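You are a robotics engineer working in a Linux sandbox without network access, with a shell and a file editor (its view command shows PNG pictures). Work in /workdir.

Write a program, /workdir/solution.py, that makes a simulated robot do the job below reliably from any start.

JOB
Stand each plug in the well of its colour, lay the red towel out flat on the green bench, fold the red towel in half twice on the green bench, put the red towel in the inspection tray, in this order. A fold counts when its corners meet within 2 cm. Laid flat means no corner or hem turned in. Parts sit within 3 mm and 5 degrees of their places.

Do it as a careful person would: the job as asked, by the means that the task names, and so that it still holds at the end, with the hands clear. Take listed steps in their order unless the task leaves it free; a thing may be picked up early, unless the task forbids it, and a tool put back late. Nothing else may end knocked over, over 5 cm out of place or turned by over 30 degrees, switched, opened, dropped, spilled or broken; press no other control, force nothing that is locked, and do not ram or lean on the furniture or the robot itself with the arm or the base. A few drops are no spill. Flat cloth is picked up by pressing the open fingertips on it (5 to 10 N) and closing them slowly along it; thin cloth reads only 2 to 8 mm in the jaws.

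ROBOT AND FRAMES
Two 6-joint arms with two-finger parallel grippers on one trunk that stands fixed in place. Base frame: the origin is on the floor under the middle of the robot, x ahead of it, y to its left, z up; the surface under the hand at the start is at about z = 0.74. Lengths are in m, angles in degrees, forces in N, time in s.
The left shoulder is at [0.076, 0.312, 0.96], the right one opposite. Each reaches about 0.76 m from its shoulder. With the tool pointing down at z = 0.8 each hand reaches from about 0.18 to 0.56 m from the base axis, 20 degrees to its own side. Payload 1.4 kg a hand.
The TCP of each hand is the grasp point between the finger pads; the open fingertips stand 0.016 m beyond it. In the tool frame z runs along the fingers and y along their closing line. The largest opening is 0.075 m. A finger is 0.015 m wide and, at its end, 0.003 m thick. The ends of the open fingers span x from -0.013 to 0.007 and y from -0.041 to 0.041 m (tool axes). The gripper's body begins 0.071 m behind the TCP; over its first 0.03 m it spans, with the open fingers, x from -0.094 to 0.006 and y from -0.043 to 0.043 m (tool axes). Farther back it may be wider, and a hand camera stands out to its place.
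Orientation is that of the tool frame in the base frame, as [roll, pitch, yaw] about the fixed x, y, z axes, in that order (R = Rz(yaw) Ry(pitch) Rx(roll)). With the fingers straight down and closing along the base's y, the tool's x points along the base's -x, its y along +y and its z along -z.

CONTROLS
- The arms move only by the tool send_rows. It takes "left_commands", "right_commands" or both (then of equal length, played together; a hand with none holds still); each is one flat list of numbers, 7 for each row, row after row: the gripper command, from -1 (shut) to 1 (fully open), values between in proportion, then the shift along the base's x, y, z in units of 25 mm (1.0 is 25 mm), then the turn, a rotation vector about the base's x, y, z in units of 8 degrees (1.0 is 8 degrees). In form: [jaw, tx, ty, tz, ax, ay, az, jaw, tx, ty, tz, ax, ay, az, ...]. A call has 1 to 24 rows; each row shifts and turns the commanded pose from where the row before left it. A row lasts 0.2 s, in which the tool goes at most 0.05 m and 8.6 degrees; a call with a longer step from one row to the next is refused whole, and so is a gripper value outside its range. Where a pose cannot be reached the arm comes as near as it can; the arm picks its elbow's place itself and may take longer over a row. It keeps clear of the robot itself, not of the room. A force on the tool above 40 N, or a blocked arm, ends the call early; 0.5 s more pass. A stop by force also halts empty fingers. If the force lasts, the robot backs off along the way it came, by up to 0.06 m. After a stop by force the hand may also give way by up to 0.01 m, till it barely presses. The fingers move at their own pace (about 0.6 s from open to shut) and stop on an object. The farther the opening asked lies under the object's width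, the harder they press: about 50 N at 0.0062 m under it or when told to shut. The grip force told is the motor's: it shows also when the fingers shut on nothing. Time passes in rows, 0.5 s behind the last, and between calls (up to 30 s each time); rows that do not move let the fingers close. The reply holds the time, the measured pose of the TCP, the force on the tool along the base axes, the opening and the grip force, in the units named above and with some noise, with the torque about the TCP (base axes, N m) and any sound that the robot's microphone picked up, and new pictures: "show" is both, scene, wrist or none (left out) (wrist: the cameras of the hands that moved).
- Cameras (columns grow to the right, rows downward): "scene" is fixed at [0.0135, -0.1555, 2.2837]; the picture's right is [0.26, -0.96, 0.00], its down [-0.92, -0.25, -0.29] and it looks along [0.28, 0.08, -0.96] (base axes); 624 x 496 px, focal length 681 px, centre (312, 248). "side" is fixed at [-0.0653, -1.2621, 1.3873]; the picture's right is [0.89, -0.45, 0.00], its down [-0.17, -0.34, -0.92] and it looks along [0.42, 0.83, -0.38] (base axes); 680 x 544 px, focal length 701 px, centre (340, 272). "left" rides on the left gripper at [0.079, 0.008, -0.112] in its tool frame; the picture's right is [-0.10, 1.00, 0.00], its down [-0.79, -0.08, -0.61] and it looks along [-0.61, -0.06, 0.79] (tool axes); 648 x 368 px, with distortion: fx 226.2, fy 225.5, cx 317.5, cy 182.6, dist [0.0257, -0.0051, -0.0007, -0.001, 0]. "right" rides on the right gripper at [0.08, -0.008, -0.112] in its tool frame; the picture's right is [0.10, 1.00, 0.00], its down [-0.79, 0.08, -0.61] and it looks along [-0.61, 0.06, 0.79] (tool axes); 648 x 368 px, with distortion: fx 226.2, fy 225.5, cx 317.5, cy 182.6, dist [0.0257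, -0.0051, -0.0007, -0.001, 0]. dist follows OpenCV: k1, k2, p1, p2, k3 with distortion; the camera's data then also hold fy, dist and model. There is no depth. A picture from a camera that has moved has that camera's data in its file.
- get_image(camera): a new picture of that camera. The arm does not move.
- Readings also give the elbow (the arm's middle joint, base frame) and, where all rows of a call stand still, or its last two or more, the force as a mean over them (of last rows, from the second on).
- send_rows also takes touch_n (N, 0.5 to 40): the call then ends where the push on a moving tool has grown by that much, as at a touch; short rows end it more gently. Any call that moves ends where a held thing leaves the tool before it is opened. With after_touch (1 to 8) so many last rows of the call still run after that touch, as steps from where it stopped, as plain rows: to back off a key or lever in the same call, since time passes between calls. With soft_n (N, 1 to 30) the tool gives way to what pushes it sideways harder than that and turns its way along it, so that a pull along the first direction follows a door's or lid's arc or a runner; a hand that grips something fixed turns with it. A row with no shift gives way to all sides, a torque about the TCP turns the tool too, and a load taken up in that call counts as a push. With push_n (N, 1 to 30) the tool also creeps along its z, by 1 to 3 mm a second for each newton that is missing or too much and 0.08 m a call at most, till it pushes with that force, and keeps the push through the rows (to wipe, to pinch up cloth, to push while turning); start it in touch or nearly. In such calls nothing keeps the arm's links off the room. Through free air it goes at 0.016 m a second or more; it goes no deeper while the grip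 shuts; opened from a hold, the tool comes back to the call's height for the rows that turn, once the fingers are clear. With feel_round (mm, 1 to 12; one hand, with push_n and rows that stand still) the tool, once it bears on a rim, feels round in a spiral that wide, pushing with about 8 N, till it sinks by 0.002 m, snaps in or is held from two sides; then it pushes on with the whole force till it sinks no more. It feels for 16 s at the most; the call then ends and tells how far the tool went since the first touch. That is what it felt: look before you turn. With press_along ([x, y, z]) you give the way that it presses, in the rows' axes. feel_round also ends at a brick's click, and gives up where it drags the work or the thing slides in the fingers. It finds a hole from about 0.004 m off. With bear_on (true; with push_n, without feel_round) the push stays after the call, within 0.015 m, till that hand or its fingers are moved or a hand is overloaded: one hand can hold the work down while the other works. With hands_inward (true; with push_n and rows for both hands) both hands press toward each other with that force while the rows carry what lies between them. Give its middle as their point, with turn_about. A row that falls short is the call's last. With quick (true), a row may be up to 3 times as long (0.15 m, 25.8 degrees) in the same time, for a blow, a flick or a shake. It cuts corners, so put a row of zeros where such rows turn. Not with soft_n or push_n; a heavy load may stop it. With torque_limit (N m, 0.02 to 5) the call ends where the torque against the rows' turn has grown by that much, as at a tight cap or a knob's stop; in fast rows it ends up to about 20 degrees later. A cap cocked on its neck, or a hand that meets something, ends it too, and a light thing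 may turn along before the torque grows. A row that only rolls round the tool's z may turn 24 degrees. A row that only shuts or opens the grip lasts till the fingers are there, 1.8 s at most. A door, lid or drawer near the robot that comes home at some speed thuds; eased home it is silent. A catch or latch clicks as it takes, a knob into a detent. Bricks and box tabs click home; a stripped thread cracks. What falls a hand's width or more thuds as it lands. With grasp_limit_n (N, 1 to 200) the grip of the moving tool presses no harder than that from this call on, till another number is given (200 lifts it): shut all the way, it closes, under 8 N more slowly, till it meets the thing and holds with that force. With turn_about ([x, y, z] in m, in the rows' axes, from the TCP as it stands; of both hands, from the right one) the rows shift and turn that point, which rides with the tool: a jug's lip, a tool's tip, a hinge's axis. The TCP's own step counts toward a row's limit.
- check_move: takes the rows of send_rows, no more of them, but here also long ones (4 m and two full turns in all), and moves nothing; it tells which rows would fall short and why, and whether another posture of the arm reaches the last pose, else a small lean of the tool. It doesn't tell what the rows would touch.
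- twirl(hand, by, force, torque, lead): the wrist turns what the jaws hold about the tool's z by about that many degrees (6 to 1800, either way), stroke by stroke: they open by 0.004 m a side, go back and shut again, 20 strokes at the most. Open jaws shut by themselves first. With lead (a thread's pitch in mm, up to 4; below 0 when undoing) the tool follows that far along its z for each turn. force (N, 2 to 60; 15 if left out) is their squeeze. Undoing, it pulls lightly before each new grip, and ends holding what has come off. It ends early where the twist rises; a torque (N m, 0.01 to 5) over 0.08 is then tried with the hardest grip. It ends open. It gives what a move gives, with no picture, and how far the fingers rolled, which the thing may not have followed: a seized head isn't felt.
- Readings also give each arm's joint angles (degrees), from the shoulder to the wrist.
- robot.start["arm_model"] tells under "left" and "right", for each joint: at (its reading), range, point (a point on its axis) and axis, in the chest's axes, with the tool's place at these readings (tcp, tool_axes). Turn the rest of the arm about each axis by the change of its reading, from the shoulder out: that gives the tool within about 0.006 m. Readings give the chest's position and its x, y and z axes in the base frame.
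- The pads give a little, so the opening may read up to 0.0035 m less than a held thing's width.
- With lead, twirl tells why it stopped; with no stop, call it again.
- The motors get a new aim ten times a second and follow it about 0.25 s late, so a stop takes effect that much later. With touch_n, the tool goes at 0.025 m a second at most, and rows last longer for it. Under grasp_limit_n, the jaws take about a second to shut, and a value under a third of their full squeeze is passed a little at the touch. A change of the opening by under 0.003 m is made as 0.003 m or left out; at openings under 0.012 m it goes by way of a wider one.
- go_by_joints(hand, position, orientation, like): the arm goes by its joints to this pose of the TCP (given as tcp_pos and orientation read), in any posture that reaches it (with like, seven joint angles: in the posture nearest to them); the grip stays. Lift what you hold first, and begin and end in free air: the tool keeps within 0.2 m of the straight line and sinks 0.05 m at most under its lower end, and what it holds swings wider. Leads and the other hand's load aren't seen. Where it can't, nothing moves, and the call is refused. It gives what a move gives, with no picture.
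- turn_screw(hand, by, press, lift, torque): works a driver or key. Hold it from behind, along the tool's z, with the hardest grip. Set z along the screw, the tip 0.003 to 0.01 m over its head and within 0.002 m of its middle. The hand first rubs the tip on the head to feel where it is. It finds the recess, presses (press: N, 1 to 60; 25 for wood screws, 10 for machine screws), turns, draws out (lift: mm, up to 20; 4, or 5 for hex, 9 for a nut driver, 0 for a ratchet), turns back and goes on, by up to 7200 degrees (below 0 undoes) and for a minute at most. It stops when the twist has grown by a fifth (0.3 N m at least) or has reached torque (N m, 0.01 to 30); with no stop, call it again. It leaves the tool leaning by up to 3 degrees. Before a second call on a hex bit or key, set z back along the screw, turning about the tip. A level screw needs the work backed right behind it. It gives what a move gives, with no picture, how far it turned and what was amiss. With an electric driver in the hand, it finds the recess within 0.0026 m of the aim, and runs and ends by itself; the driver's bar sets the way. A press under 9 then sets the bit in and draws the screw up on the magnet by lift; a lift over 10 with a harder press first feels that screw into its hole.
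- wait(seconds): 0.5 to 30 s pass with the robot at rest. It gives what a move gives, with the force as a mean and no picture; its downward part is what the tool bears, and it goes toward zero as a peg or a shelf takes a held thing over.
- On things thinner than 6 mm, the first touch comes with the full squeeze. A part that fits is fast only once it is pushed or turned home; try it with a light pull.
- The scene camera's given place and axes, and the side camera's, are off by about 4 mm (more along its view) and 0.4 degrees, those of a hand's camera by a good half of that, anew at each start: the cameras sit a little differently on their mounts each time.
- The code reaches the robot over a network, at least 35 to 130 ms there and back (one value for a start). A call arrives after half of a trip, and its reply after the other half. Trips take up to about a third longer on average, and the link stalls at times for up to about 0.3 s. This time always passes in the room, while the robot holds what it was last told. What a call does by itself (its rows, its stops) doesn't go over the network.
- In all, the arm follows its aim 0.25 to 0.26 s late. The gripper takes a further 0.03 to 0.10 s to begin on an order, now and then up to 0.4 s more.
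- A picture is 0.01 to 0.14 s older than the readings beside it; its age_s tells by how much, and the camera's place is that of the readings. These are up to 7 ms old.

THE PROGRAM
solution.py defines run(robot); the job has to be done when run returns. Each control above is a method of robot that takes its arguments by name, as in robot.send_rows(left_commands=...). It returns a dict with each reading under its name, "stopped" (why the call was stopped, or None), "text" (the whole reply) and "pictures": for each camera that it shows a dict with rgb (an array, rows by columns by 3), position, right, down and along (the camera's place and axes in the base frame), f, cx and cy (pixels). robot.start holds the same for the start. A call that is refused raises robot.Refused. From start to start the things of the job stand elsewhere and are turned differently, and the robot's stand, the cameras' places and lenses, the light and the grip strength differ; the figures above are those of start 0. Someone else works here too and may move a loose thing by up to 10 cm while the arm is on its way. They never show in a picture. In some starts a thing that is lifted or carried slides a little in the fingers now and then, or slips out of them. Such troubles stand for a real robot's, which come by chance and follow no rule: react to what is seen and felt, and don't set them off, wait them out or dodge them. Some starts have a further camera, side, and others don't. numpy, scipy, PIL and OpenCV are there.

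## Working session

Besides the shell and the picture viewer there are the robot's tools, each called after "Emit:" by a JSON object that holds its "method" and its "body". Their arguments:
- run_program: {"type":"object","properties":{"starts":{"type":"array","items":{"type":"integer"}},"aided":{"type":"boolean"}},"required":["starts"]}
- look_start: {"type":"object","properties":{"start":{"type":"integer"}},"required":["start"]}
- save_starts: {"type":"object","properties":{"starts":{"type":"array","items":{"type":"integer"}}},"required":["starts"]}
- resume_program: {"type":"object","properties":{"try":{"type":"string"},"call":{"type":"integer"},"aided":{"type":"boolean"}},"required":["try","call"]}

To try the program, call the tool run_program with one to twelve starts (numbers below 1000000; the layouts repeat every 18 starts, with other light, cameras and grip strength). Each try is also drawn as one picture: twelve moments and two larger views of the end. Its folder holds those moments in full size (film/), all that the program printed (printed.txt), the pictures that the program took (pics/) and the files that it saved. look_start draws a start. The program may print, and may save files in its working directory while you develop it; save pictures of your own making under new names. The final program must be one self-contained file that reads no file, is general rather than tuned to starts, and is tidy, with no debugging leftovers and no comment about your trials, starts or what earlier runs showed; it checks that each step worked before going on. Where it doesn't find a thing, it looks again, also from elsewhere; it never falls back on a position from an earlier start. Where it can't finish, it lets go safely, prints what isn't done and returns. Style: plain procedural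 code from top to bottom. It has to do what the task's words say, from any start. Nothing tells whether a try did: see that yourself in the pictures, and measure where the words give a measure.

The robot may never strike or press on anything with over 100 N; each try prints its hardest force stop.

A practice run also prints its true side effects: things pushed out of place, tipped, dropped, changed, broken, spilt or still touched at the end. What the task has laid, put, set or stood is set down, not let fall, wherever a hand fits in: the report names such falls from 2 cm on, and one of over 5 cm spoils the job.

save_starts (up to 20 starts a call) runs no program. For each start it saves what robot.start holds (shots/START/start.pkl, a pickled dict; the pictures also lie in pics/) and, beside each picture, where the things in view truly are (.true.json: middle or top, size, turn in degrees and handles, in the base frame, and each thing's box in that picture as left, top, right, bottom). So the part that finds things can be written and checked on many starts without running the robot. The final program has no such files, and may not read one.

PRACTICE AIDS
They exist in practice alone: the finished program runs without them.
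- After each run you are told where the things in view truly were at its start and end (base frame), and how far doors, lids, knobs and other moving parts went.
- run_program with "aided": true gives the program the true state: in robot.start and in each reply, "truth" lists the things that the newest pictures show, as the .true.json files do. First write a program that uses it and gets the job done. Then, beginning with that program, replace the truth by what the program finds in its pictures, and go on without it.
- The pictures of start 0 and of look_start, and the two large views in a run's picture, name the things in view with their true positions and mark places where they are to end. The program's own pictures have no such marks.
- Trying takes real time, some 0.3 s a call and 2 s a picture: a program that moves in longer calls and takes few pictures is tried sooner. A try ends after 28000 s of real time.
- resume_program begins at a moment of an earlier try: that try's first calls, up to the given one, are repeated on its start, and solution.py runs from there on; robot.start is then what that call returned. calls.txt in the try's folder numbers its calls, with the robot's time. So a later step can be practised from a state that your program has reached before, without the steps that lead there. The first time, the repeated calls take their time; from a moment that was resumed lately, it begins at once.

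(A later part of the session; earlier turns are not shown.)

```bash
cd /workdir; cat src/74_spread.py src/75_slide.py
```

```text
# ---------------------------------------------------------------- spreading the towel

def between_arms(job):
    return (arm_base(job, "left") + arm_base(job, "right")) / 2


def lay_lane(job, span):
    """The far and the near end of the free way along which a towel of this width is laid out."""
    y = np.clip(between_arms(job)[1], job.rack[1] + TRAY_HALF + 0.055 + span / 2, BENCH_HALF[1] - 0.04 - span / 2)
    xs = np.arange(-BENCH_HALF[0] + 0.035, 0.08, 0.005)
    lines = np.stack(np.meshgrid(xs, y + np.linspace(-0.5, 0.5, 5) * span, 0.07, indexing="ij"), -1).reshape(len(xs), -1, 3)
    gaps = fixed_distance(job, lines).min(1)
    return np.array([xs[gaps > 0.03][-1], y, 0.0]), np.array([xs[gaps > 0.048][0], y, 0.0])


def lay_stops(job, span):
    """The way of the middle between two hands that hang the towel up and lay it out toward the robot.
    Held by a hem it is as deep as it is wide; held across, the wider it is the less deep."""
    depth = min(TOWEL_SIDE - 0.008, 0.12 / span)
    far, near = lay_lane(job, span)
    far[0] = min(far[0], near[0] + max(depth + 0.06, 0.32))
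    down = max(near[0] + 0.03, far[0] - 0.06 - 1.2 * depth)
    return np.array([[x, near[1], z] for x, z in ((far[0], depth + 0.04), (far[0], depth + 0.008), (far[0] - 0.05, depth - 0.022),
                                                 (down, 0.045), (near[0], 0.022), (near[0], 0.006))])


def hang_keys(job, plan):
    """Keys that lift the towel from two holds and bring it to the start of its way, stretched all along."""
    left, right = (hold.point for hold in plan.holds)
    span, line = length((left - right)[:2]), heading(left - right)
    turn, start, end = wrapped(np.pi / 2 - line), (left + right) / 2, lay_stops(job, span)[0]
    keys = {}
    for hold, side in zip(plan.holds, (0.5, -0.5)):
        keys[hold.hand] = [(at_height(hold.point, 0.04), hold.axes)]
        for share in np.linspace(0, 1, 2 + int(abs(turn) / 0.25)):
            middle = at_height(start + share * (end - start), np.interp(share, [0, 0.5], [0.12, end[2]]))
            keys[hold.hand].append(upright(job, hold.hand, middle + side * span * direction(line + share * turn),
                                           plan.yaws[hold.hand] - (1 - share) * turn))
    return keys


def lay_keys(job, plan, span):
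    return {hand: [upright(job, hand, middle + side * span * EY, plan.yaws[hand]) for middle in lay_stops(job, span)[1:]]
            for hand, side in zip(HANDS, (0.5, -0.5))}


def draw_taut(job):
    """Move the hands apart until the cloth between them pulls. Returns the span at which it is just straight."""
    for step in range(20):
        line = unit(tip(job, "left") - tip(job, "right"))
        send(job, {hand: [[-1, *job.frame @ line * side * 0.1, 0, 0, 0]] * 2 + [[-1, 0, 0, 0, 0, 0, 0]] * 2 for hand, side in zip(HANDS, (1, -1))})
        pulls = [-side * np.array(job.reply[hand + "_force"]) @ job.frame @ line for hand, side in zip(HANDS, (1, -1))]
        if min(pulls) > 4:
            break
    note("  taut", step, length(tip(job, "left") - tip(job, "right")), np.array(pulls))  #DEV
    return length(tip(job, "left") - tip(job, "right")) - 0.004


def lay_out(job, plan):
    """Lift the towel by the two holds of a plan and lay it out. The hands keep hold."""
    lead(job, hang_keys(job, plan), speed=0.12, rest=1)
    keys = lay_keys(job, plan, draw_taut(job))
    side_shot(job); towel_truth(job, "hanging")  #DEV
    lead(job, keys, speed=0.10, rest=1)
    side_shot(job); towel_truth(job, "laid"); note("  tips", tip(job, "left"), tip(job, "right"))  #DEV


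def plan_lay(job, choices, inside=None):
    """The best pair of holds (from a list of left and right ones) to lay the towel out by, and the yaws that they
    then take; or None. The corners of a hem are turned to face the side on which a point inside the towel lies."""
    plans, middle = [], lay_lane(job, 0.3)[1] + 0.15 * EX
    for holds in choices:
        line, span = heading(holds[0].point - holds[1].point), length(holds[0].point - holds[1].point)
        turn, yaws, cost = wrapped(np.pi / 2 - line), {}, 0.0
        for hold, side in zip(holds, (0.5, -0.5)):
            yaws[hold.hand] = hold.yaw + turn
            if inside is not None:
                across = line + np.pi / 2 * np.sign(wrapped(heading(inside - hold.point) - line))
                yaws[hold.hand] += 0.8 * wrapped(across - hold.closing)
            possible = tool_yaw(upright(job, hold.hand, middle + side * span * EY, yaws[hold.hand])[1])
            cost += hold.cost + 4 * abs(wrapped(possible - yaws[hold.hand]))
        plans.append(Record(cost=cost + turn ** 2, holds=holds, yaws=yaws, span=span))
    for plan in sorted(plans, key=lambda plan: plan.cost)[:12]:
        starts = {hold.hand: (ground_place(hold.point, hold.axes), hold.axes) for hold in plan.holds}
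        hang, lay = hang_keys(job, plan), lay_keys(job, plan, plan.span)
        if tip_paths(job, {hand: hang[hand] + lay[hand] for hand in HANDS}, starts):
            return plan
    return None


def plan_hem(job, towel, hem):
    around = surroundings(job)
    return plan_lay(job, [holds for ends in (hem.ends, hem.ends[::-1]) for holds in itertools.product(
        *(corner_holds(job, around, hand, end)[:4] for hand, end in zip(HANDS, ends)))], towel.middle)


def take_and_lay(job, plan, leeway=0.04):
    if all(take_corner(job, hold, leeway) for hold in plan.holds):
        lay_out(job, plan)


def plan_beside(job, kept, corner, inside=None):
    """Plan to lay the towel out by a hold that one hand keeps and by a corner for the other hand."""
    axes = pose(job, kept.hand)[1]
    now = Record(hand=kept.hand, point=tip(job, kept.hand), axes=axes, yaw=tool_yaw(axes), cost=0.0,
                 closing=kept.closing + tool_yaw(axes) - kept.yaw)
    holds = corner_holds(job, surroundings(job), other_hand(kept.hand), corner, top_only=inside is not None)[:6]
    return plan_lay(job, [(now, hold) if kept.hand == "left" else (hold, now) for hold in holds], inside)


def drag_keys(job, hand, hanging):
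    """Keys to hang the towel up from one hand and draw it out along the bench toward that hand's side."""
    start, way = (job.rack[1] + 0.21, 1) if hand == "left" else (min(arm_base(job, "left")[1], 0.38), -1)
    travel = min(hanging, start - job.rack[1] - 0.15) if hand == "right" else hanging
    stops = ((0.0, hanging + 0.05), (0.0, hanging), (travel - 0.07, hanging - travel + 0.08), (travel + 0.02, hanging - travel + 0.05))
    return [upright(job, hand, np.array([-0.16, start + way * gone, height])) for gone, height in stops]


def plan_drag(job, towel):
    """The best hold to hang the towel up from one hand, or None."""
    around, holds = surroundings(job), []
    for hand in HANDS:
        keys = drag_keys(job, hand, LONGEST_HANG)
        if all(eased(job, hand, *key) for key in keys):
            effort = 5 * length(keys[0][0] - arm_base(job, hand)) + 20 * keys[-1][0][2]
            holds += [Record(**{**vars(hold), "cost": hold.cost + 1.5 * corner.angle + effort})
                      for corner in outline_corners(towel) for hold in corner_holds(job, around, hand, corner)[:1]]
    return min(holds, key=lambda hold: hold.cost, default=None)


def drag_out(job, hold):
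    """Draw the towel out from one hand: its trailing end is then a corner. Returns a plan to take that too, or None."""
    hanging, plan = LONGEST_HANG, None
    for _ in range(2):
        keys, here = drag_keys(job, hold.hand, hanging), tip(job, hold.hand)
        lead(job, {hold.hand: [(here + 0.10 * EZ, pose(job, hold.hand)[1]), upright(job, hold.hand, at_height(here, hanging - 0.05)), keys[0]]}, rest=4)
        lead(job, {hold.hand: keys[1:]}, speed=0.12, rest=1)
        towel = towel_in(scene_view(job))
        towel_truth(job, "dragged")  #DEV
        if towel is None:
            return None
        end = outermost(towel, unit(at_height(keys[0][0] - keys[-1][0], 0.0)))
        plan, hanging = plan_beside(job, hold, end), length(end.tip - tip(job, hold.hand))
        note("  end", end.tip, hanging, plan and plan.cost)  #DEV
        if hanging > LONGEST_HANG - 0.05 or (plan and plan.cost < 6):
            break
    return plan


def lay_by_ends(job, towel):
    """From any hold, find two corners next to each other and lay the towel out by them. The end that trails from
    one hand is a corner; what trails from that one and the first hold is a corner next to it."""
    hold = plan_drag(job, towel)
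    if hold is None:
        raise Trouble("no edge of the towel can be reached")
    first, second = HANDS.index(hold.hand), HANDS.index(other_hand(hold.hand))
    park(job, HANDS[second], away=True)
    plan = take_corner(job, hold) and drag_out(job, hold)
    if not (plan and take_corner(job, plan.holds[second])):
        return
    lay_out(job, plan)
    let_go(job, [hold.hand])
    park(job, hold.hand, lay_lane(job, 0.4)[1] + np.array([[x, y, 0] for x in (0.1, 0.2, 0.3) for y in (-0.12, 0, 0.12)]))
    towel = towel_in(scene_view(job))
    plan = towel and plan_beside(job, plan.holds[second], outermost(towel, EX), towel.middle)
    if plan and take_corner(job, plan.holds[first]):
        lay_out(job, plan)


def move_towel_aside(job):
    """Lift the towel off whatever it may hide, and set it down elsewhere. Returns where it lay, or None."""
    towel = towel_in(look_at_bench(job))
    hold = towel and plan_drag(job, towel)
    if not hold:
        return None
    spots = [np.array([x, y, 0.0]) for x in (-0.22, -0.08) for y in np.arange(-0.02, 0.37, 0.04)]
    ways = [[upright(job, hold.hand, at_height(spot, height)) for height in (LONGEST_HANG, 0.25, 0.05)]
            for spot in sorted(spots, key=lambda spot: -min(length(spot - towel.middle), 0.3))]
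    keys = next((way for way in ways if all(eased(job, hold.hand, *key) for key in way)), None)
    park(job, other_hand(hold.hand), away=True)
    try:
        if keys and take_corner(job, hold):
            lead(job, {hold.hand: [(at_height(hold.point, 0.12), hold.axes),
                                   upright(job, hold.hand, at_height(towel.middle, LONGEST_HANG))] + keys}, speed=0.12)
    except Slipped:
        pass
    let_go(job)
    return towel.middle


# ---------------------------------------------------------------- sliding the towel along the bench

def approach(job, towel, poses, opening):
    """Bring hands above these poses and look. Returns the poses less the arms' drift; None if the towel has moved."""
    middle, found = np.mean([place for place, _ in poses.values()], 0), {}
    for hand, (place, axes) in poses.items():
        job.arms[hand].opening = opening
        apart = unit(place - middle) * max(0.11 - length(place - middle), 0)
        travel(job, hand, place + apart + 0.06 * EZ, axes, beside=bool(found), rest=1)
        view = hand_view(job, hand)
        if not shows_towel(view, towel):
            return None
        found[hand] = place - at_height(drift(job, hand, view), 0.0), axes
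    return found


def on_floor(place, axes, floor=0.0):
    """This pose, raised or lowered until the lowest part of the sliding fingertips is at the floor's height."""
    lowest = min(axes[2] @ [x, side * SLIDE_OPENING / 2, TIP] for x in (-0.010, 0.006) for side in (-1, 1))
    return at_height(place, floor - lowest), axes


def plan_slide(job, points, anchor, stops):
    """Plan for hands to press on points of the towel and slide it, so that an anchor on it goes through stops;
    each is a place and the turn since the start. None if that cannot be done."""
    stops = np.array([np.r_[place[:2], turn] for place, turn in [(anchor, 0.0)] + stops])
    steps = np.vstack([stops[:1]] + [np.linspace(a, b, 2 + int(abs(b[2] - a[2]) / 0.25))[1:] for a, b in zip(stops, stops[1:])])
    choices = {hand: [] for hand in points}
    for hand, yaw in itertools.product(points, np.radians([0, 30, -30, 60, -60, 90, -90])):
        keys = [(at_height(step, 0.004) + rotation(EZ * step[2]) @ at_height(points[hand] - anchor, 0.0), tool_axes(yaw + step[2]))
                for step in steps]
        poses = list(itertools.takewhile(bool, (eased(job, hand, *key) for key in keys)))
        leans = np.arccos(np.minimum([-axes[2, 2] for _, axes in poses], 1))
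        if len(poses) == len(keys) and leans.max() < 0.9:
            choices[hand].append(Record(cost=abs(yaw) + 3 * leans.mean() + 3 * np.ptp(leans), keys=keys, start=poses[0]))
    for ways in sorted(itertools.product(*choices.values()), key=lambda ways: sum(way.cost for way in ways))[:8]:
        starts = {hand: way.start for hand, way in zip(points, ways)}
        paths = tip_paths(job, {hand: way.keys for hand, way in zip(points, ways)}, starts)
        if paths:
            return Record(cost=sum(way.cost for way in ways), starts=starts, paths=paths)
    return None


def slide(job, towel, plan):
    """Carry out a plan to slide the towel. True if that was done."""
    poses = plan and approach(job, towel, {hand: on_floor(*start) for hand, start in plan.starts.items()}, SLIDE_OPENING)
    if not poses:
        return False
    press(job, poses, LIGHT_PUSH)
    floors = {hand: pose(job, hand)[0][2] - poses[hand][0][2] for hand in poses}
    note("slide", plan.cost, floors)  #DEV
    done = move(job, {hand: [on_floor(*step, floors[hand]) for step in plan.paths[hand]] for hand in poses},
                speed=0.06, push_n=LIGHT_PUSH, press_along=[0, 0, -1])
    [state(job, hand, "slid") for hand in poses]  #DEV
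    for hand in poses:
        go_vertically(job, hand, 0.06)
    return done


def towel_home(job):
    """Where the middle of the towel lies best while it is flat."""
    return lay_lane(job, TOWEL_SIDE)[1] + 0.16 * EX


def plan_comb(job, towel, hands, over, then):
    """Plan to push the towel's near side over the edge of the bench, where whatever is turned in falls open, and to
    draw it back. The stops that follow are for the middle of the far side, with turns from square to the bench."""
    near, _, far, _ = sides_of(towel)
    lane, square = lay_lane(job, TOWEL_SIDE)[1], -heading(near.inward)
    middle = near.tip + (lane[0] + BENCH_HALF[0] + over) * near.inward
    aside = np.cross(EZ, near.inward) * (near.span / 2 - 0.06) * (len(hands) - 1)
    depth = rotation(EZ * square) @ (far.tip - near.tip)
    y = np.clip(near.tip[1], lane[1] - 0.04, lane[1] + 0.04)
    pushed = np.array([-BENCH_HALF[0] - over, y, 0.0]) + depth
    stops = [(pushed + (over + 0.03) * EX, 0.0), (pushed, 0.0), (pushed + (over + 0.04) * EX, 0.0)] + then
    return plan_slide(job, {hand: middle + side * aside for hand, side in zip(hands, (1, -1))}, far.tip,
                      [(place, square + turn) for place, turn in stops])


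def is_spread(towel):
    """Whether the towel lies open but for a strip or a corner."""
    return towel.area > 0.7 * TOWEL_SIDE ** 2 and fills_rectangle(towel)


def plan_hem_lay(job, towel):
    plans = [(hem, plan_hem(job, towel, hem)) for hem in hems(towel)[:4] if hem.cost < 6]
    return min(((2 * hem.cost + 0.3 * plan.cost, plan) for hem, plan in plans if plan), key=lambda pair: pair[0], default=(0, None))[1]


def flatten(job):
    """Lay the towel out and comb its near hem, until it is seen to lie flat."""
    combed, hem_lays = False, 0
    for _ in range(24):
        towel = find_towel(job)
        checkpoint(job, "s%d" % DEV.calls)  #DEV
        if combed and has_shape(towel, 0):
            return
        try:
            if is_spread(towel) and not combed:
                near, _, far, _ = sides_of(towel)
                over = np.clip(TOWEL_SIDE + 0.015 - length(far.tip - near.tip), 0.05, 0.075)
                plan = plan_comb(job, towel, HANDS, over, [(towel_home(job) + TOWEL_SIDE / 2 * EX, 0.0)])
                note("COMB", over, plan and plan.cost)  #DEV
                combed = slide(job, towel, plan) or plan is None
                continue
            combed = False
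            plan = plan_hem_lay(job, towel) if hem_lays < 3 and towel.area > 0.55 * TOWEL_SIDE ** 2 else None
            hem_lays = hem_lays + 1 if plan else 0
            note("BY HEM" if plan else "DRAG")  #DEV
            if plan:
                take_and_lay(job, plan)
            else:
                lay_by_ends(job, towel)
        except (Slipped, Trouble) as trouble:
            print("Starting again with the towel:", trouble)
            note("SLIPPED", repr(trouble))  #DEV
        let_go(job)
    raise Trouble("the towel would not lie flat")
```

```bash
cd /workdir; cat src/76_fold.py; cat dev/devtools.py dev/towel_exp.py dev/t11_body.py dev/all_body.py
```

```text
# ---------------------------------------------------------------- folding the towel and putting it away

PLEATS = (Record(opening=0.030, inset=0.014, shift=0.002, least=CLOTH_LEAST),
          Record(opening=0.060, inset=0.020, shift=0.004, least=CLOTH_LEAST))


def pleat_holds(job, around, hand, point, closing, opening):
    """Ways to pinch up a pleat across a line through a point, with all leans that will do."""
    spot = Record(point=point, closing=heading(closing), opening=opening, cost=0.0)
    return [hold for lean in (0, 12, 22, 30, 38, 46, 54, -15, -30) for hold in pinch_holds(job, around, hand, [spot], [lean])]


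def hold_pose(hold):
    return ground_place(hold.point, hold.axes), hold.axes


def carry_keys(holds, way, stops, span=0.0):
    """Keys that lift a pleat to the first stop's height, turn it square to a way, and lead its middle through the stops."""
    turned = rotation(EZ * wrapped(2 * (heading(way) - holds[0].closing)) / 2)
    middle = np.mean([hold.point for hold in holds], 0)
    return {hold.hand: [(at_height(hold.point, 0.04), hold.axes), (at_height(hold.point, stops[0][2]), hold.axes)]
            + [(stop + turned @ unit(hold.point - middle) * span / 2, turned @ hold.axes) for stop in stops] for hold in holds}


def best_carry(job, choices, way, stops):
    """The best plan to lead a pleat through stops, from choices of holds for one hand or for both; or None."""
    plans = []
    for holds in choices:
        keys = carry_keys(holds, way, stops, length(holds[0].point - holds[-1].point))
        strain = sum(ramp(reach(job, hand, point - TIP * axes[:, 2], axes), 6, -30) for hand in keys for point, axes in keys[hand][1::2])
        balls = [arm_balls(job, hold.hand, motor_joints(job, hold.hand, *hold_pose(hold)), hold.opening) for hold in holds]
        gap = arm_gap(*balls) if len(balls) == 2 else 1.0
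        if gap > 0.012:
            plans.append(Record(cost=sum(hold.cost for hold in holds) + 6 * strain + 8 * ramp(gap, 0.04, 0.012),
                                holds=holds, way=way, stops=stops, keys=keys))
    return next((plan for plan in sorted(plans, key=lambda plan: plan.cost)[:40]
                 if tip_paths(job, plan.keys, {hold.hand: hold_pose(hold) for hold in plan.holds})), None)


def take_pleats(job, towel, holds, creep=np.zeros(3)):
    """Pinch up the pleats of these holds; a hand that misses tries again. True if each hand has its pleat."""
    poses = approach(job, towel, {hold.hand: hold_pose(hold) for hold in holds}, holds[0].opening)
    for _ in range(3 if poses else 0):
        empty = {hand: poses[hand] for hand in poses if not is_holding(job, hand)}
        set_jaws(job, list(empty), holds[0].opening)
        if pinch(job, empty, LIGHT_PUSH + 1, creep):
            for hold in holds:
                hold.point = tip(job, hold.hand)
            return True
    return False


def carry(job, plan, wipe):
    """Lift the pleats that the hands hold, lead them through a plan's stops and let go. The opened fingers wipe on
    along the way, which lays the pleat down."""
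    hands = [hold.hand for hold in plan.holds]
    lead(job, {hand: keys[:2] for hand, keys in carry_keys(plan.holds, plan.way, plan.stops).items()}, speed=0.08, rest=1)
    keys = carry_keys(plan.holds, plan.way, plan.stops, draw_taut(job) if len(hands) == 2 else 0.0)
    lead(job, {hand: keys[hand][2:3] for hand in hands}, speed=0.08, rest=5)
    side_shot(job, True); towel_truth(job, "hanging")  #DEV
    lead(job, {hand: keys[hand][3:] for hand in hands}, speed=0.08, rest=1)
    side_shot(job, True); towel_truth(job, "laid")  #DEV
    set_jaws(job, hands, 0.02, rows=2)
    ends = {hand: pose(job, hand) for hand in hands}
    move(job, {hand: [(place + wipe * plan.way + rise * EZ, axes) for rise in (0.0, 0.07)] for hand, (place, axes) in ends.items()}, speed=0.06)


def fold_sides(towel, folds):
    """The two sides whose middles the next fold joins, the left one first."""
    sides = sides_of(towel)
    first = 1 if folds == 0 or sides[1].span + sides[3].span > sides[0].span + sides[2].span else 0
    return sorted(sides[first::2], key=lambda side: side.inward[1])


def plan_fold(job, towel, folds):
    """Both hands lift the towel by the line of the fold, so that it hangs in half, and lay it down away from the robot."""
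    around, pleat, sides = surroundings(job), PLEATS[folds], fold_sides(towel, folds)
    ahead = unit(np.cross(sides[0].tip - sides[1].tip, EZ))
    choices = itertools.product(*(pleat_holds(job, around, hand, side.tip + pleat.inset * side.inward - pleat.shift * ahead, ahead, pleat.opening)
                                  for hand, side in zip(HANDS, sides)))
    start, depth = lay_lane(job, TOWEL_SIDE)[1], (TOWEL_SIDE - pleat.opening) / 2
    stops = ((0.0, depth + 0.035), (0.0, depth + 0.012), (0.05, depth - 0.012), (0.17, 0.04), (0.21, 0.02), (0.21, 0.012))
    return best_carry(job, choices, EX, [at_height(start + gone * EX, height) for gone, height in stops])


def plan_turn(job, towel):
    """Plan to comb the hems of the half towel, and to turn it so that its long sides lie to the left and the right."""
    plans = []
    for turn in np.radians([90, -90, 75, -75, 60, -60]):
        middle = towel_home(job) - 0.015 * EX
        plan = plan_comb(job, towel, HANDS, 0.04, [(middle + TOWEL_SIDE / 4 * direction(angle), angle) for angle in np.linspace(0, turn, 7)])
        if plan:
            plans.append((plan.cost - 6 * abs(turn), plan))
    return min(plans, key=lambda pair: pair[0], default=(0, None))[1]


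def plan_entry(job, towel):
    """Plan to comb the hems of the folded towel, and to bring it beside the tray with its last fold toward that."""
    way = rotation(EZ * job.rack[2]) @ -EY
    entry = in_rack(job.rack, [TRAY_AHEAD, TRAY_HALF + 0.07, 0.0])
    middle = towel_home(job) - 0.05 * EX
    turned = [(middle + TOWEL_SIDE / 4 * direction(angle), angle) for angle in np.linspace(0, heading(way), 4)]
    plans = [plan_comb(job, towel, [hand], 0.04, turned + [(entry - 0.02 * way, heading(way))]) for hand in HANDS]
    return min(filter(None, plans), key=lambda plan: plan.cost, default=None)


def plan_tray(job, towel):
    """One hand takes the folded edge that faces the tray, and draws the towel in over the rim."""
    around, side = surroundings(job), sides_of(towel)[1]
    way, depth = rotation(EZ * job.rack[2]) @ -EY, 2 * (towel.middle - side.tip) @ side.inward
    end = in_rack(job.rack, [TRAY_AHEAD, 0.0, 0.0]) + (depth / 2 - 0.030) * way
    stops = [at_height(end - back * way, z) for back, z in ((0.22, 0.07), (0.10, 0.07), (0.03, 0.045), (0.0, 0.028), (0.0, 0.018))]
    choices = [[hold] for hand in HANDS for hold in pleat_holds(job, around, hand, side.tip + 0.008 * side.inward, side.inward, 0.044)]
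    return best_carry(job, choices, way, stops)


def is_in_tray(job, towel):
    local = (towel.outline - in_rack(job.rack, [TRAY_AHEAD, 0.0, 0.0])) @ rotation(EZ * job.rack[2])
    return np.abs(local).max() < TRAY_HALF + 0.004


def fold(job, towel, folds):
    plan = plan_fold(job, towel, folds)
    note("FOLD", folds, plan and (plan.cost, [(h.point, round(np.degrees(wrapped(h.yaw))), round(np.degrees(np.arccos(min(1, -h.axes[2, 2]))))) for h in plan.holds]))  #DEV
    if plan is None:
        raise Trouble("the towel cannot be folded where it lies")
    if not take_pleats(job, towel, plan.holds):
        return False
    carry(job, plan, 0.025)
    return True


def draw_into_tray(job, towel):
    plan = plan_tray(job, towel)
    if plan is None:
        raise Trouble("the towel cannot be drawn into the tray from where it lies")
    if not take_pleats(job, towel, plan.holds, 0.5 * sides_of(towel)[1].inward):
        return False
    carry(job, plan, 0.008)
    return True


def fold_and_put_away(job, first=0):
    """From flat, go through the steps for as long as the towel keeps the shape that it should have. True if it ends in the tray."""
    steps = [(0, lambda towel: fold(job, towel, 0)),
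             (1, lambda towel: slide(job, towel, plan_turn(job, towel))),
             (1, lambda towel: fold(job, towel, 1)),
             (2, lambda towel: slide(job, towel, plan_entry(job, towel))),
             (2, lambda towel: draw_into_tray(job, towel))]
    for index, (folds, step) in list(enumerate(steps))[first:]:
        for _ in range(3):
            towel = find_towel(job)
            checkpoint(job, "f%d" % index)  #DEV
            if not has_shape(towel, folds) and not DEV.force:
                return False
            done = step(towel)
            let_go(job)
            if done:
                break
        else:
            return False
    towel = find_towel(job)
    checkpoint(job, "end")  #DEV
    return has_shape(towel, 2) and is_in_tray(job, towel)


import pickle, os, sys, time
DEV = Record(n=0, notes=None, truth=None, truth0=None, calls=0, force=False, side=False, t0=time.time())
def note(*a):
    if DEV.notes is None:
        DEV.notes = open('notes.txt', 'w') if os.path.exists('calls.txt') or '/runs/' in os.getcwd() else sys.stdout
    with np.printoptions(precision=3, suppress=True, linewidth=200):
        print('[%d]' % DEV.calls, *[round(float(x), 4) if isinstance(x, (float, np.floating)) else x for x in a], file=DEV.notes, flush=True)
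def dev_view(job, name, view, picture):
    if '/runs/' not in os.getcwd(): return
    DEV.n += 1
    os.makedirs('v', exist_ok=True)
    d = {k: v for k, v in vars(view).items() if k not in ('rgb', 'soft', 'light', 'bench', 'wood', 'red', 'hidden', 'shades')}
    d['png'] = cv2.imencode('.png', np.asarray(picture['rgb'])[..., ::-1])[1]
    d['hid'] = cv2.imencode('.png', (view.hidden > 0.5).astype(np.uint8))[1]; d.pop('gripper', None); d.update(rack=job.rack, leaflet=job.leaflet and vars(job.leaflet), truth0=DEV.truth0)
    d.update(truth=DEV.truth, origin=job.origin, frame=job.frame, calls=DEV.calls, name=name)
    pickle.dump(d, open('v/%03d_%s.pkl' % (DEV.n, name), 'wb'))
    view.tag = DEV.n
class Spy:
    def __init__(s, robot):
        s._r = robot; s.start = robot.start; s.Refused = robot.Refused; DEV.truth = DEV.truth0 = robot.start.get('truth')
    def __getattr__(s, name):
        f = getattr(s._r, name)
        def g(**kw):
            DEV.calls += 1
            r = f(**kw)
            if r.get('pictures'): DEV.truth = r.get('truth')
            if r.get('stopped') and 'touch' not in r['stopped']: note('STOP', r['stopped'][:110])
            for k in r:
                if 'sound' in k or 'heard' in k: note('SOUND', k, r[k])
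            return r
        return g
def true_thing(job, name):
    found = [t for t in DEV.truth or [] if t['name'] == name]
    return found[-1] if found else None
def true_frame(truth, frame):
    b = [t for t in truth if t['name'] == 'green bench' and 'top' in t][0]
    yaw = heading(frame[:, 0]); y = np.radians(b['yaw']); y += np.round((yaw - y) / (np.pi / 2)) * np.pi / 2
    return np.array(b['top']), rotation(EZ * y)
def to_bench(job, p):
    o, f = true_frame(DEV.truth0, job.frame) if DEV.truth0 else (job.origin, job.frame)
    return (np.asarray(p, float) - o) @ f
def checkpoint(job, name):
    note('CHECKPOINT', name, 'call', DEV.calls, 'clock', job.reply.get('clock'))
    pickle.dump(({k: v for k, v in vars(job).items() if k not in ('robot', 'reply')}, DEV.calls), open('state_%s.pkl' % name, 'wb'))
def restore(robot, path):
    d, DEV.calls = pickle.load(open(path, 'rb'))
    job = Record(robot=robot, **d)
    job.reply = robot.wait(seconds=0.5); DEV.calls = int(open('/workdir/dev/call%d.txt' % start_number()).read())
    for h in HANDS:
        if job.reply[h + '_grip_width'] > 0.015: job.arms[h].opening = job.reply[h + '_grip_width']; job.arms[h].least_width = -1.0
    return job
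def state(job, h, tag='', *more):
    r = job.reply; note(tag, h, pose(job, h)[0], 'F', r[h + '_force'], 'w', r[h + '_grip_width'], r[h + '_grip_force'], (r['stopped'] or '')[:16], *more)
def true_plug(job, colour):
    t = true_thing(job, colour + ' setting plug')
    return t and (to_bench(job, t['centre']), t['tilt'])
def check_plug(job, colour, fit, foot=None):
    t = true_plug(job, colour)
    note('  plug', colour, fit and round(float(fit.score), 2), fit and t and (fit.foot + 0.028 * fit.up - t[0]) * 1000, t, fit and np.degrees(np.arccos(fit.up[2])), '' if foot is None else (fit.foot - foot) * 1000)
def check_held(job, hand, colour, view, grip, fit):
    t = true_plug(job, colour)
    note('  held', colour, 'w', job.reply[hand + '_grip_width'], round(float(fit.score), 2), t and ((view.tool[0] + view.tool[1] @ grip + 0.028 * EZ - t[0]) * 1000, (fit.foot + 0.028 * EZ - t[0]) * 1000, t[1]), 'drift', drift(job, hand, view) * 1000)
def towel_truth(job, tag=''):
    t = true_thing(job, 'red towel')
    if not t: return None
    C = to_bench(job, t['own_corners'])
    note('TOWEL', tag, C.ravel(), 'open', t['lies_open'], 'top', round(t['top_z'] - 0.74, 3), 'gaps', np.array([length(a - b) for a, b in itertools.combinations(C, 2)]).round(3) * 1000)
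    return C
def side_shot(job, must=False):
    if not DEV.truth0: return
    if 'side' in job.robot.start['pictures'] or DEV.side: job.robot.get_image(camera='side')
    elif must: job.robot.get_image(camera='scene')
def start_number():
    import re
    return int(re.findall(r'start(\d+)', os.getcwd())[-1])
def look(job,tag,wrist=False):
    view=look_at_bench(job); C=towel_truth(job,tag); side_shot(job); view.mask=job.towel_map
    if wrist:
        mid=at_height(map_place(np.argwhere(job.towel_map).mean(0)),0.0)
        h=min(HANDS,key=lambda h:length(arm_base(job,h)-mid)); out=heading(mid-arm_base(job,h))
        P=eased(job,h,*upright(job,h,mid+0.2*EZ-0.03*direction(out),out))
        if P: travel(job,h,*P,rest=1); hand_view(job,h)
    job.towel_map=job.towel_map&False
    return C,view
def resume(robot):
    spec=[l.split() for l in open('/workdir/dev/resume.txt') if l.split() and l.split()[0].endswith('start%d'%start_number())][-1]
    return restore(Spy(robot),'/workdir/runs/%s/state_%s.pkl'%(spec[0],spec[1])),spec[2:]
def run(robot):
    job,args=resume(robot)
    DEV.force='force' in args
    if args[0]=='flat':
        flatten(job); first=0
        if 'only' in args: return
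    else: first=int(args[0])
    note('RESULT',fold_and_put_away(job,first))
def run(robot):
    job=new_job(Spy(robot))
    survey(job)
    for h in HANDS: calibrate(job,h)
    checkpoint(job,'cal')
    try: seat_plugs(job)
    except Trouble as e: print('TROUBLE',e)
    look_at_bench(job)
    checkpoint(job,'plugs')
    spread_loop(job,3,True)
```

```bash
cd /workdir; cat src/50_calibrate.py | cut -c1-170; cat src/60_plugs.py
```

```text
# ---------------------------------------------------------------- the hand cameras, which also calibrate the arms

def gripper_mask(view, place, axes, opening):
    mask = np.zeros(view.light.shape, np.uint8)
    body = np.array([[x, y, z] for x, z in ((0.008, -0.060), (-0.094, -0.060), (0.008, -0.13)) for y in (-0.048, 0.048)])
    for corners in (finger_corners(opening, -1), finger_corners(opening, 1), body):
        pixels = np.clip(project(view, place + corners @ axes.T), -2000, 2000)
        cv2.fillConvexPoly(mask, cv2.convexHull(pixels.astype(np.int32)), 1)
    return mask > 0


def camera_slopes(job, hand, q):
    """How the camera's place and turn depend on the arm's errors."""
    errors = job.arms[hand].errors
    place, axes = camera_pose(job, hand, q, errors)
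    moved = [camera_pose(job, hand, q, errors + 1e-4 * step) for step in np.eye(len(errors))]
    return np.stack([np.r_[p - place, rotation_vector(a @ axes.T)] for p, a in moved], 1) / 1e-4


def rough_turn(view, edge_sets, pivot):
    """The turn of the camera about the fingertips that best lays the model edges on those in the picture."""
    smooth = {edges.colour: cv2.GaussianBlur(getattr(view, edges.colour), (0, 0), 2) for edges in edge_sets}
    best = (-np.inf, None)
    for turn in itertools.product(np.arange(-9, 9.1, 1.5), np.arange(-9, 9.1, 1.5), (-3, -1, 1, 3)):
        turn = np.radians(turn)
        change = np.r_[np.cross(turn, view.place - pivot), turn]
        score = -200 * turn @ turn
        for edges in edge_sets:
            _, pixels, across = edge_pixels(nudged(view, change), edges)
            if len(pixels):
                rise = np.diff(sample(smooth[edges.colour], np.stack([pixels - 5 * across, pixels + 5 * across], 1)))
                score += np.sum(np.maximum(rise[:, 0], 0) * (sample(view.hidden, pixels) < 0.5))
        best = max(best, (score, change), key=lambda entry: entry[0])
    return best[1]


def with_picture(job, camera):
    """The latest readings with a new picture."""
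    return {**job.reply, "pictures": job.robot.get_image(camera=camera)["pictures"]}


def hand_view(job, hand, reply=None):
    """A picture from a hand's camera. The edges of the bench and the rack in it fix where that camera truly is,
    and improve the estimate of the arm's errors. view.tool is the true pose of the tool."""
    job.reply = reply or with_picture(job, hand)
    picture = job.reply["pictures"][hand]
    arm, q = job.arms[hand], read_joints(job, hand)
    view = add_colours(raw_view(picture))
    view.place, view.axes = camera_pose(job, hand, q, arm.errors)
    place, axes = true_pose(job, hand, q)
    view.gripper = gripper_mask(view, place, axes, job.reply[hand + "_grip_width"])
    view.hidden = (grown(view.gripper, 4) | arm_mask(job, view, other_hand(hand)) | stand_mask(job, view)).astype(np.float32)
    edge_sets = [bench_edges()]
    if job.rack is not None:
        edge_sets += [rack_edges(job.rack)] + [well_edges(job.rack, [c]) for c in COLOURS if c not in job.seated]
    slopes = camera_slopes(job, hand, q)
    doubt = slopes @ arm.doubt @ slopes.T + np.diag([0.0012] * 3 + [0.004] * 3) ** 2
    unsure = np.trace(doubt[3:, 3:]) > 0.025 ** 2
    start = rough_turn(view, edge_sets[:2], place) if unsure else None
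    change, left, view.agreeing = fit_edges(lambda change: nudged(view, change), lambda _: edge_sets, doubt,
                                            (12, 7, 4, 2.5) if unsure else (7, 4, 2.5), start)
    surprise = change @ np.linalg.solve(doubt, change)
    note("view", hand, "agree", view.agreeing, "surprise", round(surprise, 1), change[:3] * 1000, np.degrees(change[3:]))  #DEV
    if view.agreeing >= 15 and surprise < 40:
        gain = arm.doubt @ slopes.T @ np.linalg.inv(doubt)
        arm.errors = arm.errors + gain @ change
        arm.doubt = arm.doubt - gain @ (doubt - left) @ gain.T
        view = nudged(view, change)
    else:
        view.agreeing = 0
    axes = view.axes @ (rotation(arm.errors[15:18]) @ arm.mount_axes).T
    view.tool = view.place - axes @ (arm.mount_place + arm.errors[12:15]), axes
    dev_view(job, hand, view, picture)  #DEV
    return view


def finger_tip(view, pixel):
    """The end of the dark finger near this pixel, or None if the background hides it."""
    offsets = np.stack(np.meshgrid(np.arange(-10, 10.1, 0.25), np.arange(-10, 16.1, 0.25)), -1)
    patch = sample(view.light, pixel + offsets)
    dark, bright = np.percentile(patch[-24:], 15), np.median(patch[:12])
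    if bright < 1.6 * dark or patch[:12].min() < (dark + bright) / 2:
        return None
    finger = blobs(patch < (dark + bright) / 2)[0]
    top = np.argmax(finger.sum(1) >= 8)
    if not 8 < top < 72 or finger[top + 12].sum() > 36:
        return None
    return pixel + offsets[top:top + 6][finger[top:top + 6]].mean(0)


def fit_mount(job, hand, view):
    """Improve the estimate of the camera's mount by where it sees the fingertips. Returns how many it saw."""
    arm, seen = job.arms[hand], 0
    for side in (-1, 1):
        tip = np.array([0.0052, side * (job.reply[hand + "_grip_width"] / 2 + 0.002), TIP])

        def expected(errors):
            mounted = {"place": arm.mount_place + errors[12:15], "axes": rotation(errors[15:18]) @ arm.mount_axes}
            return project(Record(**{**vars(view), **mounted}), tip)

        pixel = expected(arm.errors)
        found = finger_tip(view, pixel)
        if found is not None:
            slopes = np.stack([expected(arm.errors + 1e-4 * step) - pixel for step in np.eye(len(arm.errors))], 1) / 1e-4
            doubt = slopes @ arm.doubt @ slopes.T + 0.5 ** 2 * np.eye(2)
            note("  tip", hand, side, found - pixel)  #DEV
            if (found - pixel) @ np.linalg.solve(doubt, found - pixel) < 20:
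                gain = arm.doubt @ slopes.T @ np.linalg.inv(doubt)
                arm.errors, arm.doubt = arm.errors + gain @ (found - pixel), arm.doubt - gain @ slopes @ arm.doubt
                seen += 1
    return seen


def fit_arm(job, hand, replies):
    """Fit an arm's errors to some pictures. The first fit can go astray, so each picture in turn is tried as the first.
    Returns how many pictures agree."""
    arm, fits = job.arms[hand], []
    usual = arm.errors, arm.doubt
    for first in range(len(replies)):
        (arm.errors, arm.doubt), agreeing = usual, []
        for reply in replies[first:] + replies[:first]:
            view = hand_view(job, hand, reply)
            fit_mount(job, hand, view)
            agreeing.append(view.agreeing)
        fits.append(Record(total=sum(agreeing), good=np.sum(np.array(agreeing) > 35), errors=arm.errors, doubt=arm.doubt))
        note("calibrated", hand, agreeing, np.degrees(arm.errors[:9]), arm.errors[9:15] * 1000)  #DEV
        if fits[-1].good >= max(3, 0.7 * len(replies)):
            break
    best = max(fits, key=lambda fit: fit.total)
    arm.errors, arm.doubt, job.reply = best.errors, best.doubt, replies[-1]
    return best.good


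def calibrate(job, hand):
    """Look at the bench from poses all over the arm's range, to learn its errors and its camera's mount."""
    base, replies = arm_base(job, hand), []
    for x, y, turn in ((-0.22, 0.15, 0), (-0.25, 0.36, 40), (-0.10, 0.36, -30), (-0.12, 0.0, 35), (-0.25, -0.10, -40),
                       (-0.22, -0.32, 10), (-0.10, -0.32, -35), (-0.30, 0.10, 70)):
        out, distance = heading([x, y] - base[:2]), length([x, y] - base[:2])
        place = at_height(base + direction(out) * np.clip(distance, 0.27, 0.52), 0.17)
        axes = tool_axes(out / 2 + np.radians(turn), np.radians(np.interp(distance, [0.3, 0.52], [5, 35])), out)
        q = motor_joints(job, hand, place, axes)
        if distance < 0.75 and slack(q) > 3 and room(job, hand, q) > 0.025:
            swing(job, hand, q, rest=1)
            replies.append(with_picture(job, hand))
    if not replies or fit_arm(job, hand, replies) < 2:
        raise Trouble("the %s hand's camera could not be matched to the bench" % hand)


def find_leaflet(view):
    """The leaning leaflet at the back of the bench: the middle of its foot, its axes and half its width; or None."""
    points = map_points()
    taken = (top_view(view, view.bench) < 0.5) & (top_view(view, view.red) < 0.5) & (top_view(view, view.light) > 0)
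    pale = top_view(view, view.light) > 1.15 * np.median(view.light[view.bench > 0.6])
    paper = taken & pale & np.all(np.abs(points[..., :2]) < BENCH_HALF - 0.01, -1) & (points[..., 0] > -0.08)
    parts = [part for part in blobs(grown(shrunk(grown(paper, 2), 5), 3)) if part.sum() * CELL ** 2 > 0.02]
    if not parts:
        return None
    columns = np.flatnonzero(parts[0].any(0))
    front = map_place(np.stack([parts[0].argmax(0)[columns], columns], 1))
    best = max(((np.abs(front @ direction(yaw)[:2] - offset) < 0.004).sum(), yaw, offset)
               for yaw in np.radians(np.arange(-30, 30.1, 1)) for offset in np.sort(front @ direction(yaw)[:2])[:40:8])
    _, yaw, offset = best
    across = front[np.abs(front @ direction(yaw)[:2] - offset) < 0.006] @ direction(yaw + np.pi / 2)[:2]
    foot = offset * direction(yaw) + (across.min() + across.max()) / 2 * direction(yaw + np.pi / 2)
    return Record(foot=foot, axes=rotation(EZ * yaw) @ rotation(EY * np.radians(27)),
                  half=max(0.215, np.ptp(across) / 2))


def survey(job):
    """Find the bench, the tray and the leaflet, and calibrate both arms against them."""
    for attempt in range(4):
        if find_bench(job):
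            break
        for hand in HANDS:
            park(job, hand, away=True)
    else:
        raise Trouble("the bench was not found")
    everywhere = map_points()[::25, ::25].reshape(-1, 3)
    everywhere = everywhere[np.all(np.abs(everywhere[:, :2]) < BENCH_HALF, 1)]
    for attempt in range(4):
        for hand in HANDS:
            park(job, hand, everywhere if attempt % 2 == 0 else None, away=attempt % 2 == 1)
        view = scene_view(job)
        job.rack, job.leaflet = find_rack(view), find_leaflet(view)
        if job.rack is not None:
            break
    else:
        raise Trouble("the tray was not found")
    note("rack", job.rack, "leaflet", job.leaflet and (job.leaflet.foot, job.leaflet.half))  #DEV
    return view


def new_job(robot):
    return Record(robot=robot, reply=robot.start, origin=BENCH_Z * EZ, frame=np.eye(3), scene=None, rack=None,
                  leaflet=None, plugs={}, seated=set(), confirmed=set(), tries=dict.fromkeys(COLOURS, 0), towel_map=None,
                  arms={hand: new_arm(robot.start, hand) for hand in HANDS})


# ---------------------------------------------------------------- choosing how to hold a plug

def gripper_points(opening):
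    """Points all over the fingers, the gripper's body and the camera, in the tool frame."""
    points = []
    for z in np.linspace(TIP, -0.064, 15):
        back, thick = np.interp(z, [-0.064, TIP], [-0.094, -0.010]), np.interp(z, [-0.064, TIP], [0.027, 0.003])
        points += [[x, side * (opening / 2 + y), z] for x in np.linspace(back, 0.006, 2 + int(-back / 0.006))
                   for y in (0, thick) for side in (-1, 1)]
    points += [[x, y, z] for x in np.linspace(-0.094, 0.006, 9) for y in np.linspace(-0.048, 0.048, 9) for z in (-0.066, -0.10)]
    points += [[x, y, z] for x, z in ((0.066, -0.122), (0.080, -0.111), (0.094, -0.100), (0.102, -0.110), (0.110, -0.121))
               for y in (-0.024, -0.008, 0.008, 0.024)]
    return np.array(points)


def height_chart(job, margin, without=None):
    """Heights of the hard things on the map, each made wider by a margin."""
    points = map_points()
    chart = tray_height(job, points, margin)
    for colour, plug in job.plugs.items():
        if colour != without:
            for along, radius in ((0.005, FOOT_RADIUS[colour]), (FOOT_TOP, FOOT_RADIUS[colour]), (0.04, 0.008), (PLUG_TOP, 0.008)):
                middle = plug.foot + along * plug.up
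                covered = length(points[..., :2] - middle[:2]) < radius + margin
                chart = np.maximum(chart, covered * (middle[2] + radius * length(plug.up[:2])))
    return chart.astype(np.float32)


def surroundings(job, without=None):
    """Height charts of what the gripper must not touch, and of what it had better not: without one plug, or else
    without the towel."""
    towel = np.minimum(2.5 * CELL * ndimage.distance_transform_edt(job.towel_map) + 0.015, 0.07) * job.towel_map * bool(without)
    return Record(hard=height_chart(job, 0.003, without), points=gripper_points(PLUG_OPENING),
                  soft=np.maximum(height_chart(job, 0.012, without), towel).astype(np.float32))


def pose_cost(job, around, hand, place, axes):
    """How awkward it is to come straight down to this pose; infinite if it cannot be done."""
    low, high = (motor_joints(job, hand, place + rise * EZ, axes) for rise in (0.0, CARRY_RISE))
    spare = min(slack(low), slack(high))
    if spare < 2:
        return np.inf
    gap = min(room(job, hand, low, PLUG_OPENING), room(job, hand, high, PLUG_OPENING))
    points = place + around.points @ axes.T
    if gap < 0.004 or np.min(points[:, 2] - map_value(around.hard, points)) < 0.001:
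        return np.inf
    brushed = np.maximum(map_value(around.soft, points) - points[:, 2], 0)
    return (3 * ramp(spare, 15, 2) + 3 * ramp(gap, 0.03, 0.004) + 12 * np.sqrt(brushed.sum())
            + abs(low[4]) + 0.3 * abs(low[5]))


def grip_place(colour, foot, up, axes):
    """Where the TCP goes to hold a plug by its handle: a little way onto the pads, with the fingertips off the ground."""
    place = foot + GRIP_HEIGHT * up - 0.002 * unit(np.cross(axes[:, 1], up)) * np.sign(axes[:, 2] @ up - 1e-6)
    lowest = min(place[2] + axes[2] @ [x, 0, TIP] for x in (-0.010, 0.006))
    return place + max(foot[2] - FOOT_RADIUS[colour] * length(up[:2]) + 0.003 - lowest, 0) * EZ


def ways_to_hold(job, around, colour, foot, up, choices, yaws=range(0, 360, 15)):
    """For each choice of hand and of lean from the plug's axis, the best way to hold a plug in this pose."""
    tilt, holds = rotation(unit(np.cross(EZ, up)) * np.arccos(min(up[2], 1))), {}
    for (hand, lean), yaw in itertools.product(choices, yaws):
        axes = tilt @ tool_axes(heading(up) + np.radians(yaw), np.radians(lean))
        if abs(axes[2, 1]) < 0.2 and axes[2, 2] < 0:
            cost = pose_cost(job, around, hand, grip_place(colour, foot, up, axes), axes) + (np.arccos(min(-axes[2, 2], 1)) / 0.5) ** 2
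            if cost < (holds[hand, lean].cost if (hand, lean) in holds else np.inf):
                holds[hand, lean] = Record(cost=cost, hand=hand, axes=axes, foot=foot, up=up)
    return holds


def free_spots(job, around):
    """Places on the bench with room for a plug and the fingers, those near the wells first."""
    points = map_points()
    taken = (around.soft > 0) | np.any(np.abs(points[..., :2]) > BENCH_HALF - 0.02, -1) | (leaflet_distance(job, points) < 0.05)
    spots = points[::20, ::20][ndimage.distance_transform_edt(~taken)[::20, ::20] * CELL > 0.035]
    return spots[np.argsort(length(spots[:, :2] - job.rack[:2] - [0.10, 0.15]))]


def ways_to_seat(job, around, colour):
    seats = ways_to_hold(job, around, colour, well_place(job.rack, colour) + WELL_FLOOR * EZ, EZ, HOLDS)
    for (_, lean), seat in seats.items():
        seat.cost += (max(lean, 0) / 17) ** 3
    return seats


def plan_plug(job, colour):
    """How to take this plug and where to put it: in its well if one hold will do for both, else on the bench
    where another hold can take it on. None if there is no way."""
    around, plug = surroundings(job, colour), job.plugs[colour]
    takes, seats = ways_to_hold(job, around, colour, plug.foot, plug.up, HOLDS), ways_to_seat(job, around, colour)
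    cheapest = lambda holds: sorted(holds, key=lambda way: holds[way].cost)[:4]
    plans = [Record(cost=takes[way].cost + seats[way].cost + 5 * (plug.up[2] < 1), take=takes[way], put=seats[way], last=True)
             for way in takes if way in seats]
    if takes and seats and all(plan.cost > RELAY_COST + takes[cheapest(takes)[0]].cost + 1 for plan in plans):
        for spot in free_spots(job, around)[:80:2]:
            there = ways_to_hold(job, around, colour, spot, EZ, {*cheapest(takes), *cheapest(seats)}, range(0, 360, 30))
            onward = min([there[way].cost + seats[way].cost for way in cheapest(seats) if way in there] + [np.inf])
            plans += [Record(cost=takes[way].cost + there[way].cost + onward + RELAY_COST, take=takes[way],
                             put=there[way], last=False) for way in cheapest(takes) if way in there and onward < np.inf]
    if seats and not plans and plug.up[2] < 0.7:
        plans = plans_to_turn(job, around, colour)
    return min(plans, key=lambda plan: plan.cost, default=None)


def plans_to_turn(job, around, colour):
    """Ways to lay a fallen plug down elsewhere, so that it can be stood up from there."""
    plug, plans = job.plugs[colour], []
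    takes = ways_to_hold(job, around, colour, plug.foot, plug.up, itertools.product(HANDS, (90, 75, 60, 110, -90, -70, -50, -110)))
    for spot, turn in itertools.product(free_spots(job, around)[:80:4], np.arange(8) * np.pi / 4):
        up = direction(turn)
        foot = spot + FOOT_RADIUS[colour] * EZ - 0.025 * up
        there = ways_to_hold(job, around, colour, foot, up, [*takes, *itertools.product(HANDS, (54, 60))], (0, 180))
        onward = min([there[way].cost for way in there if way[1] in (54, 60)] + [np.inf])
        plans += [Record(cost=takes[way].cost + there[way].cost + onward, take=takes[way], put=there[way], last=False)
                  for way in takes if way in there and onward < np.inf]
    return plans
```

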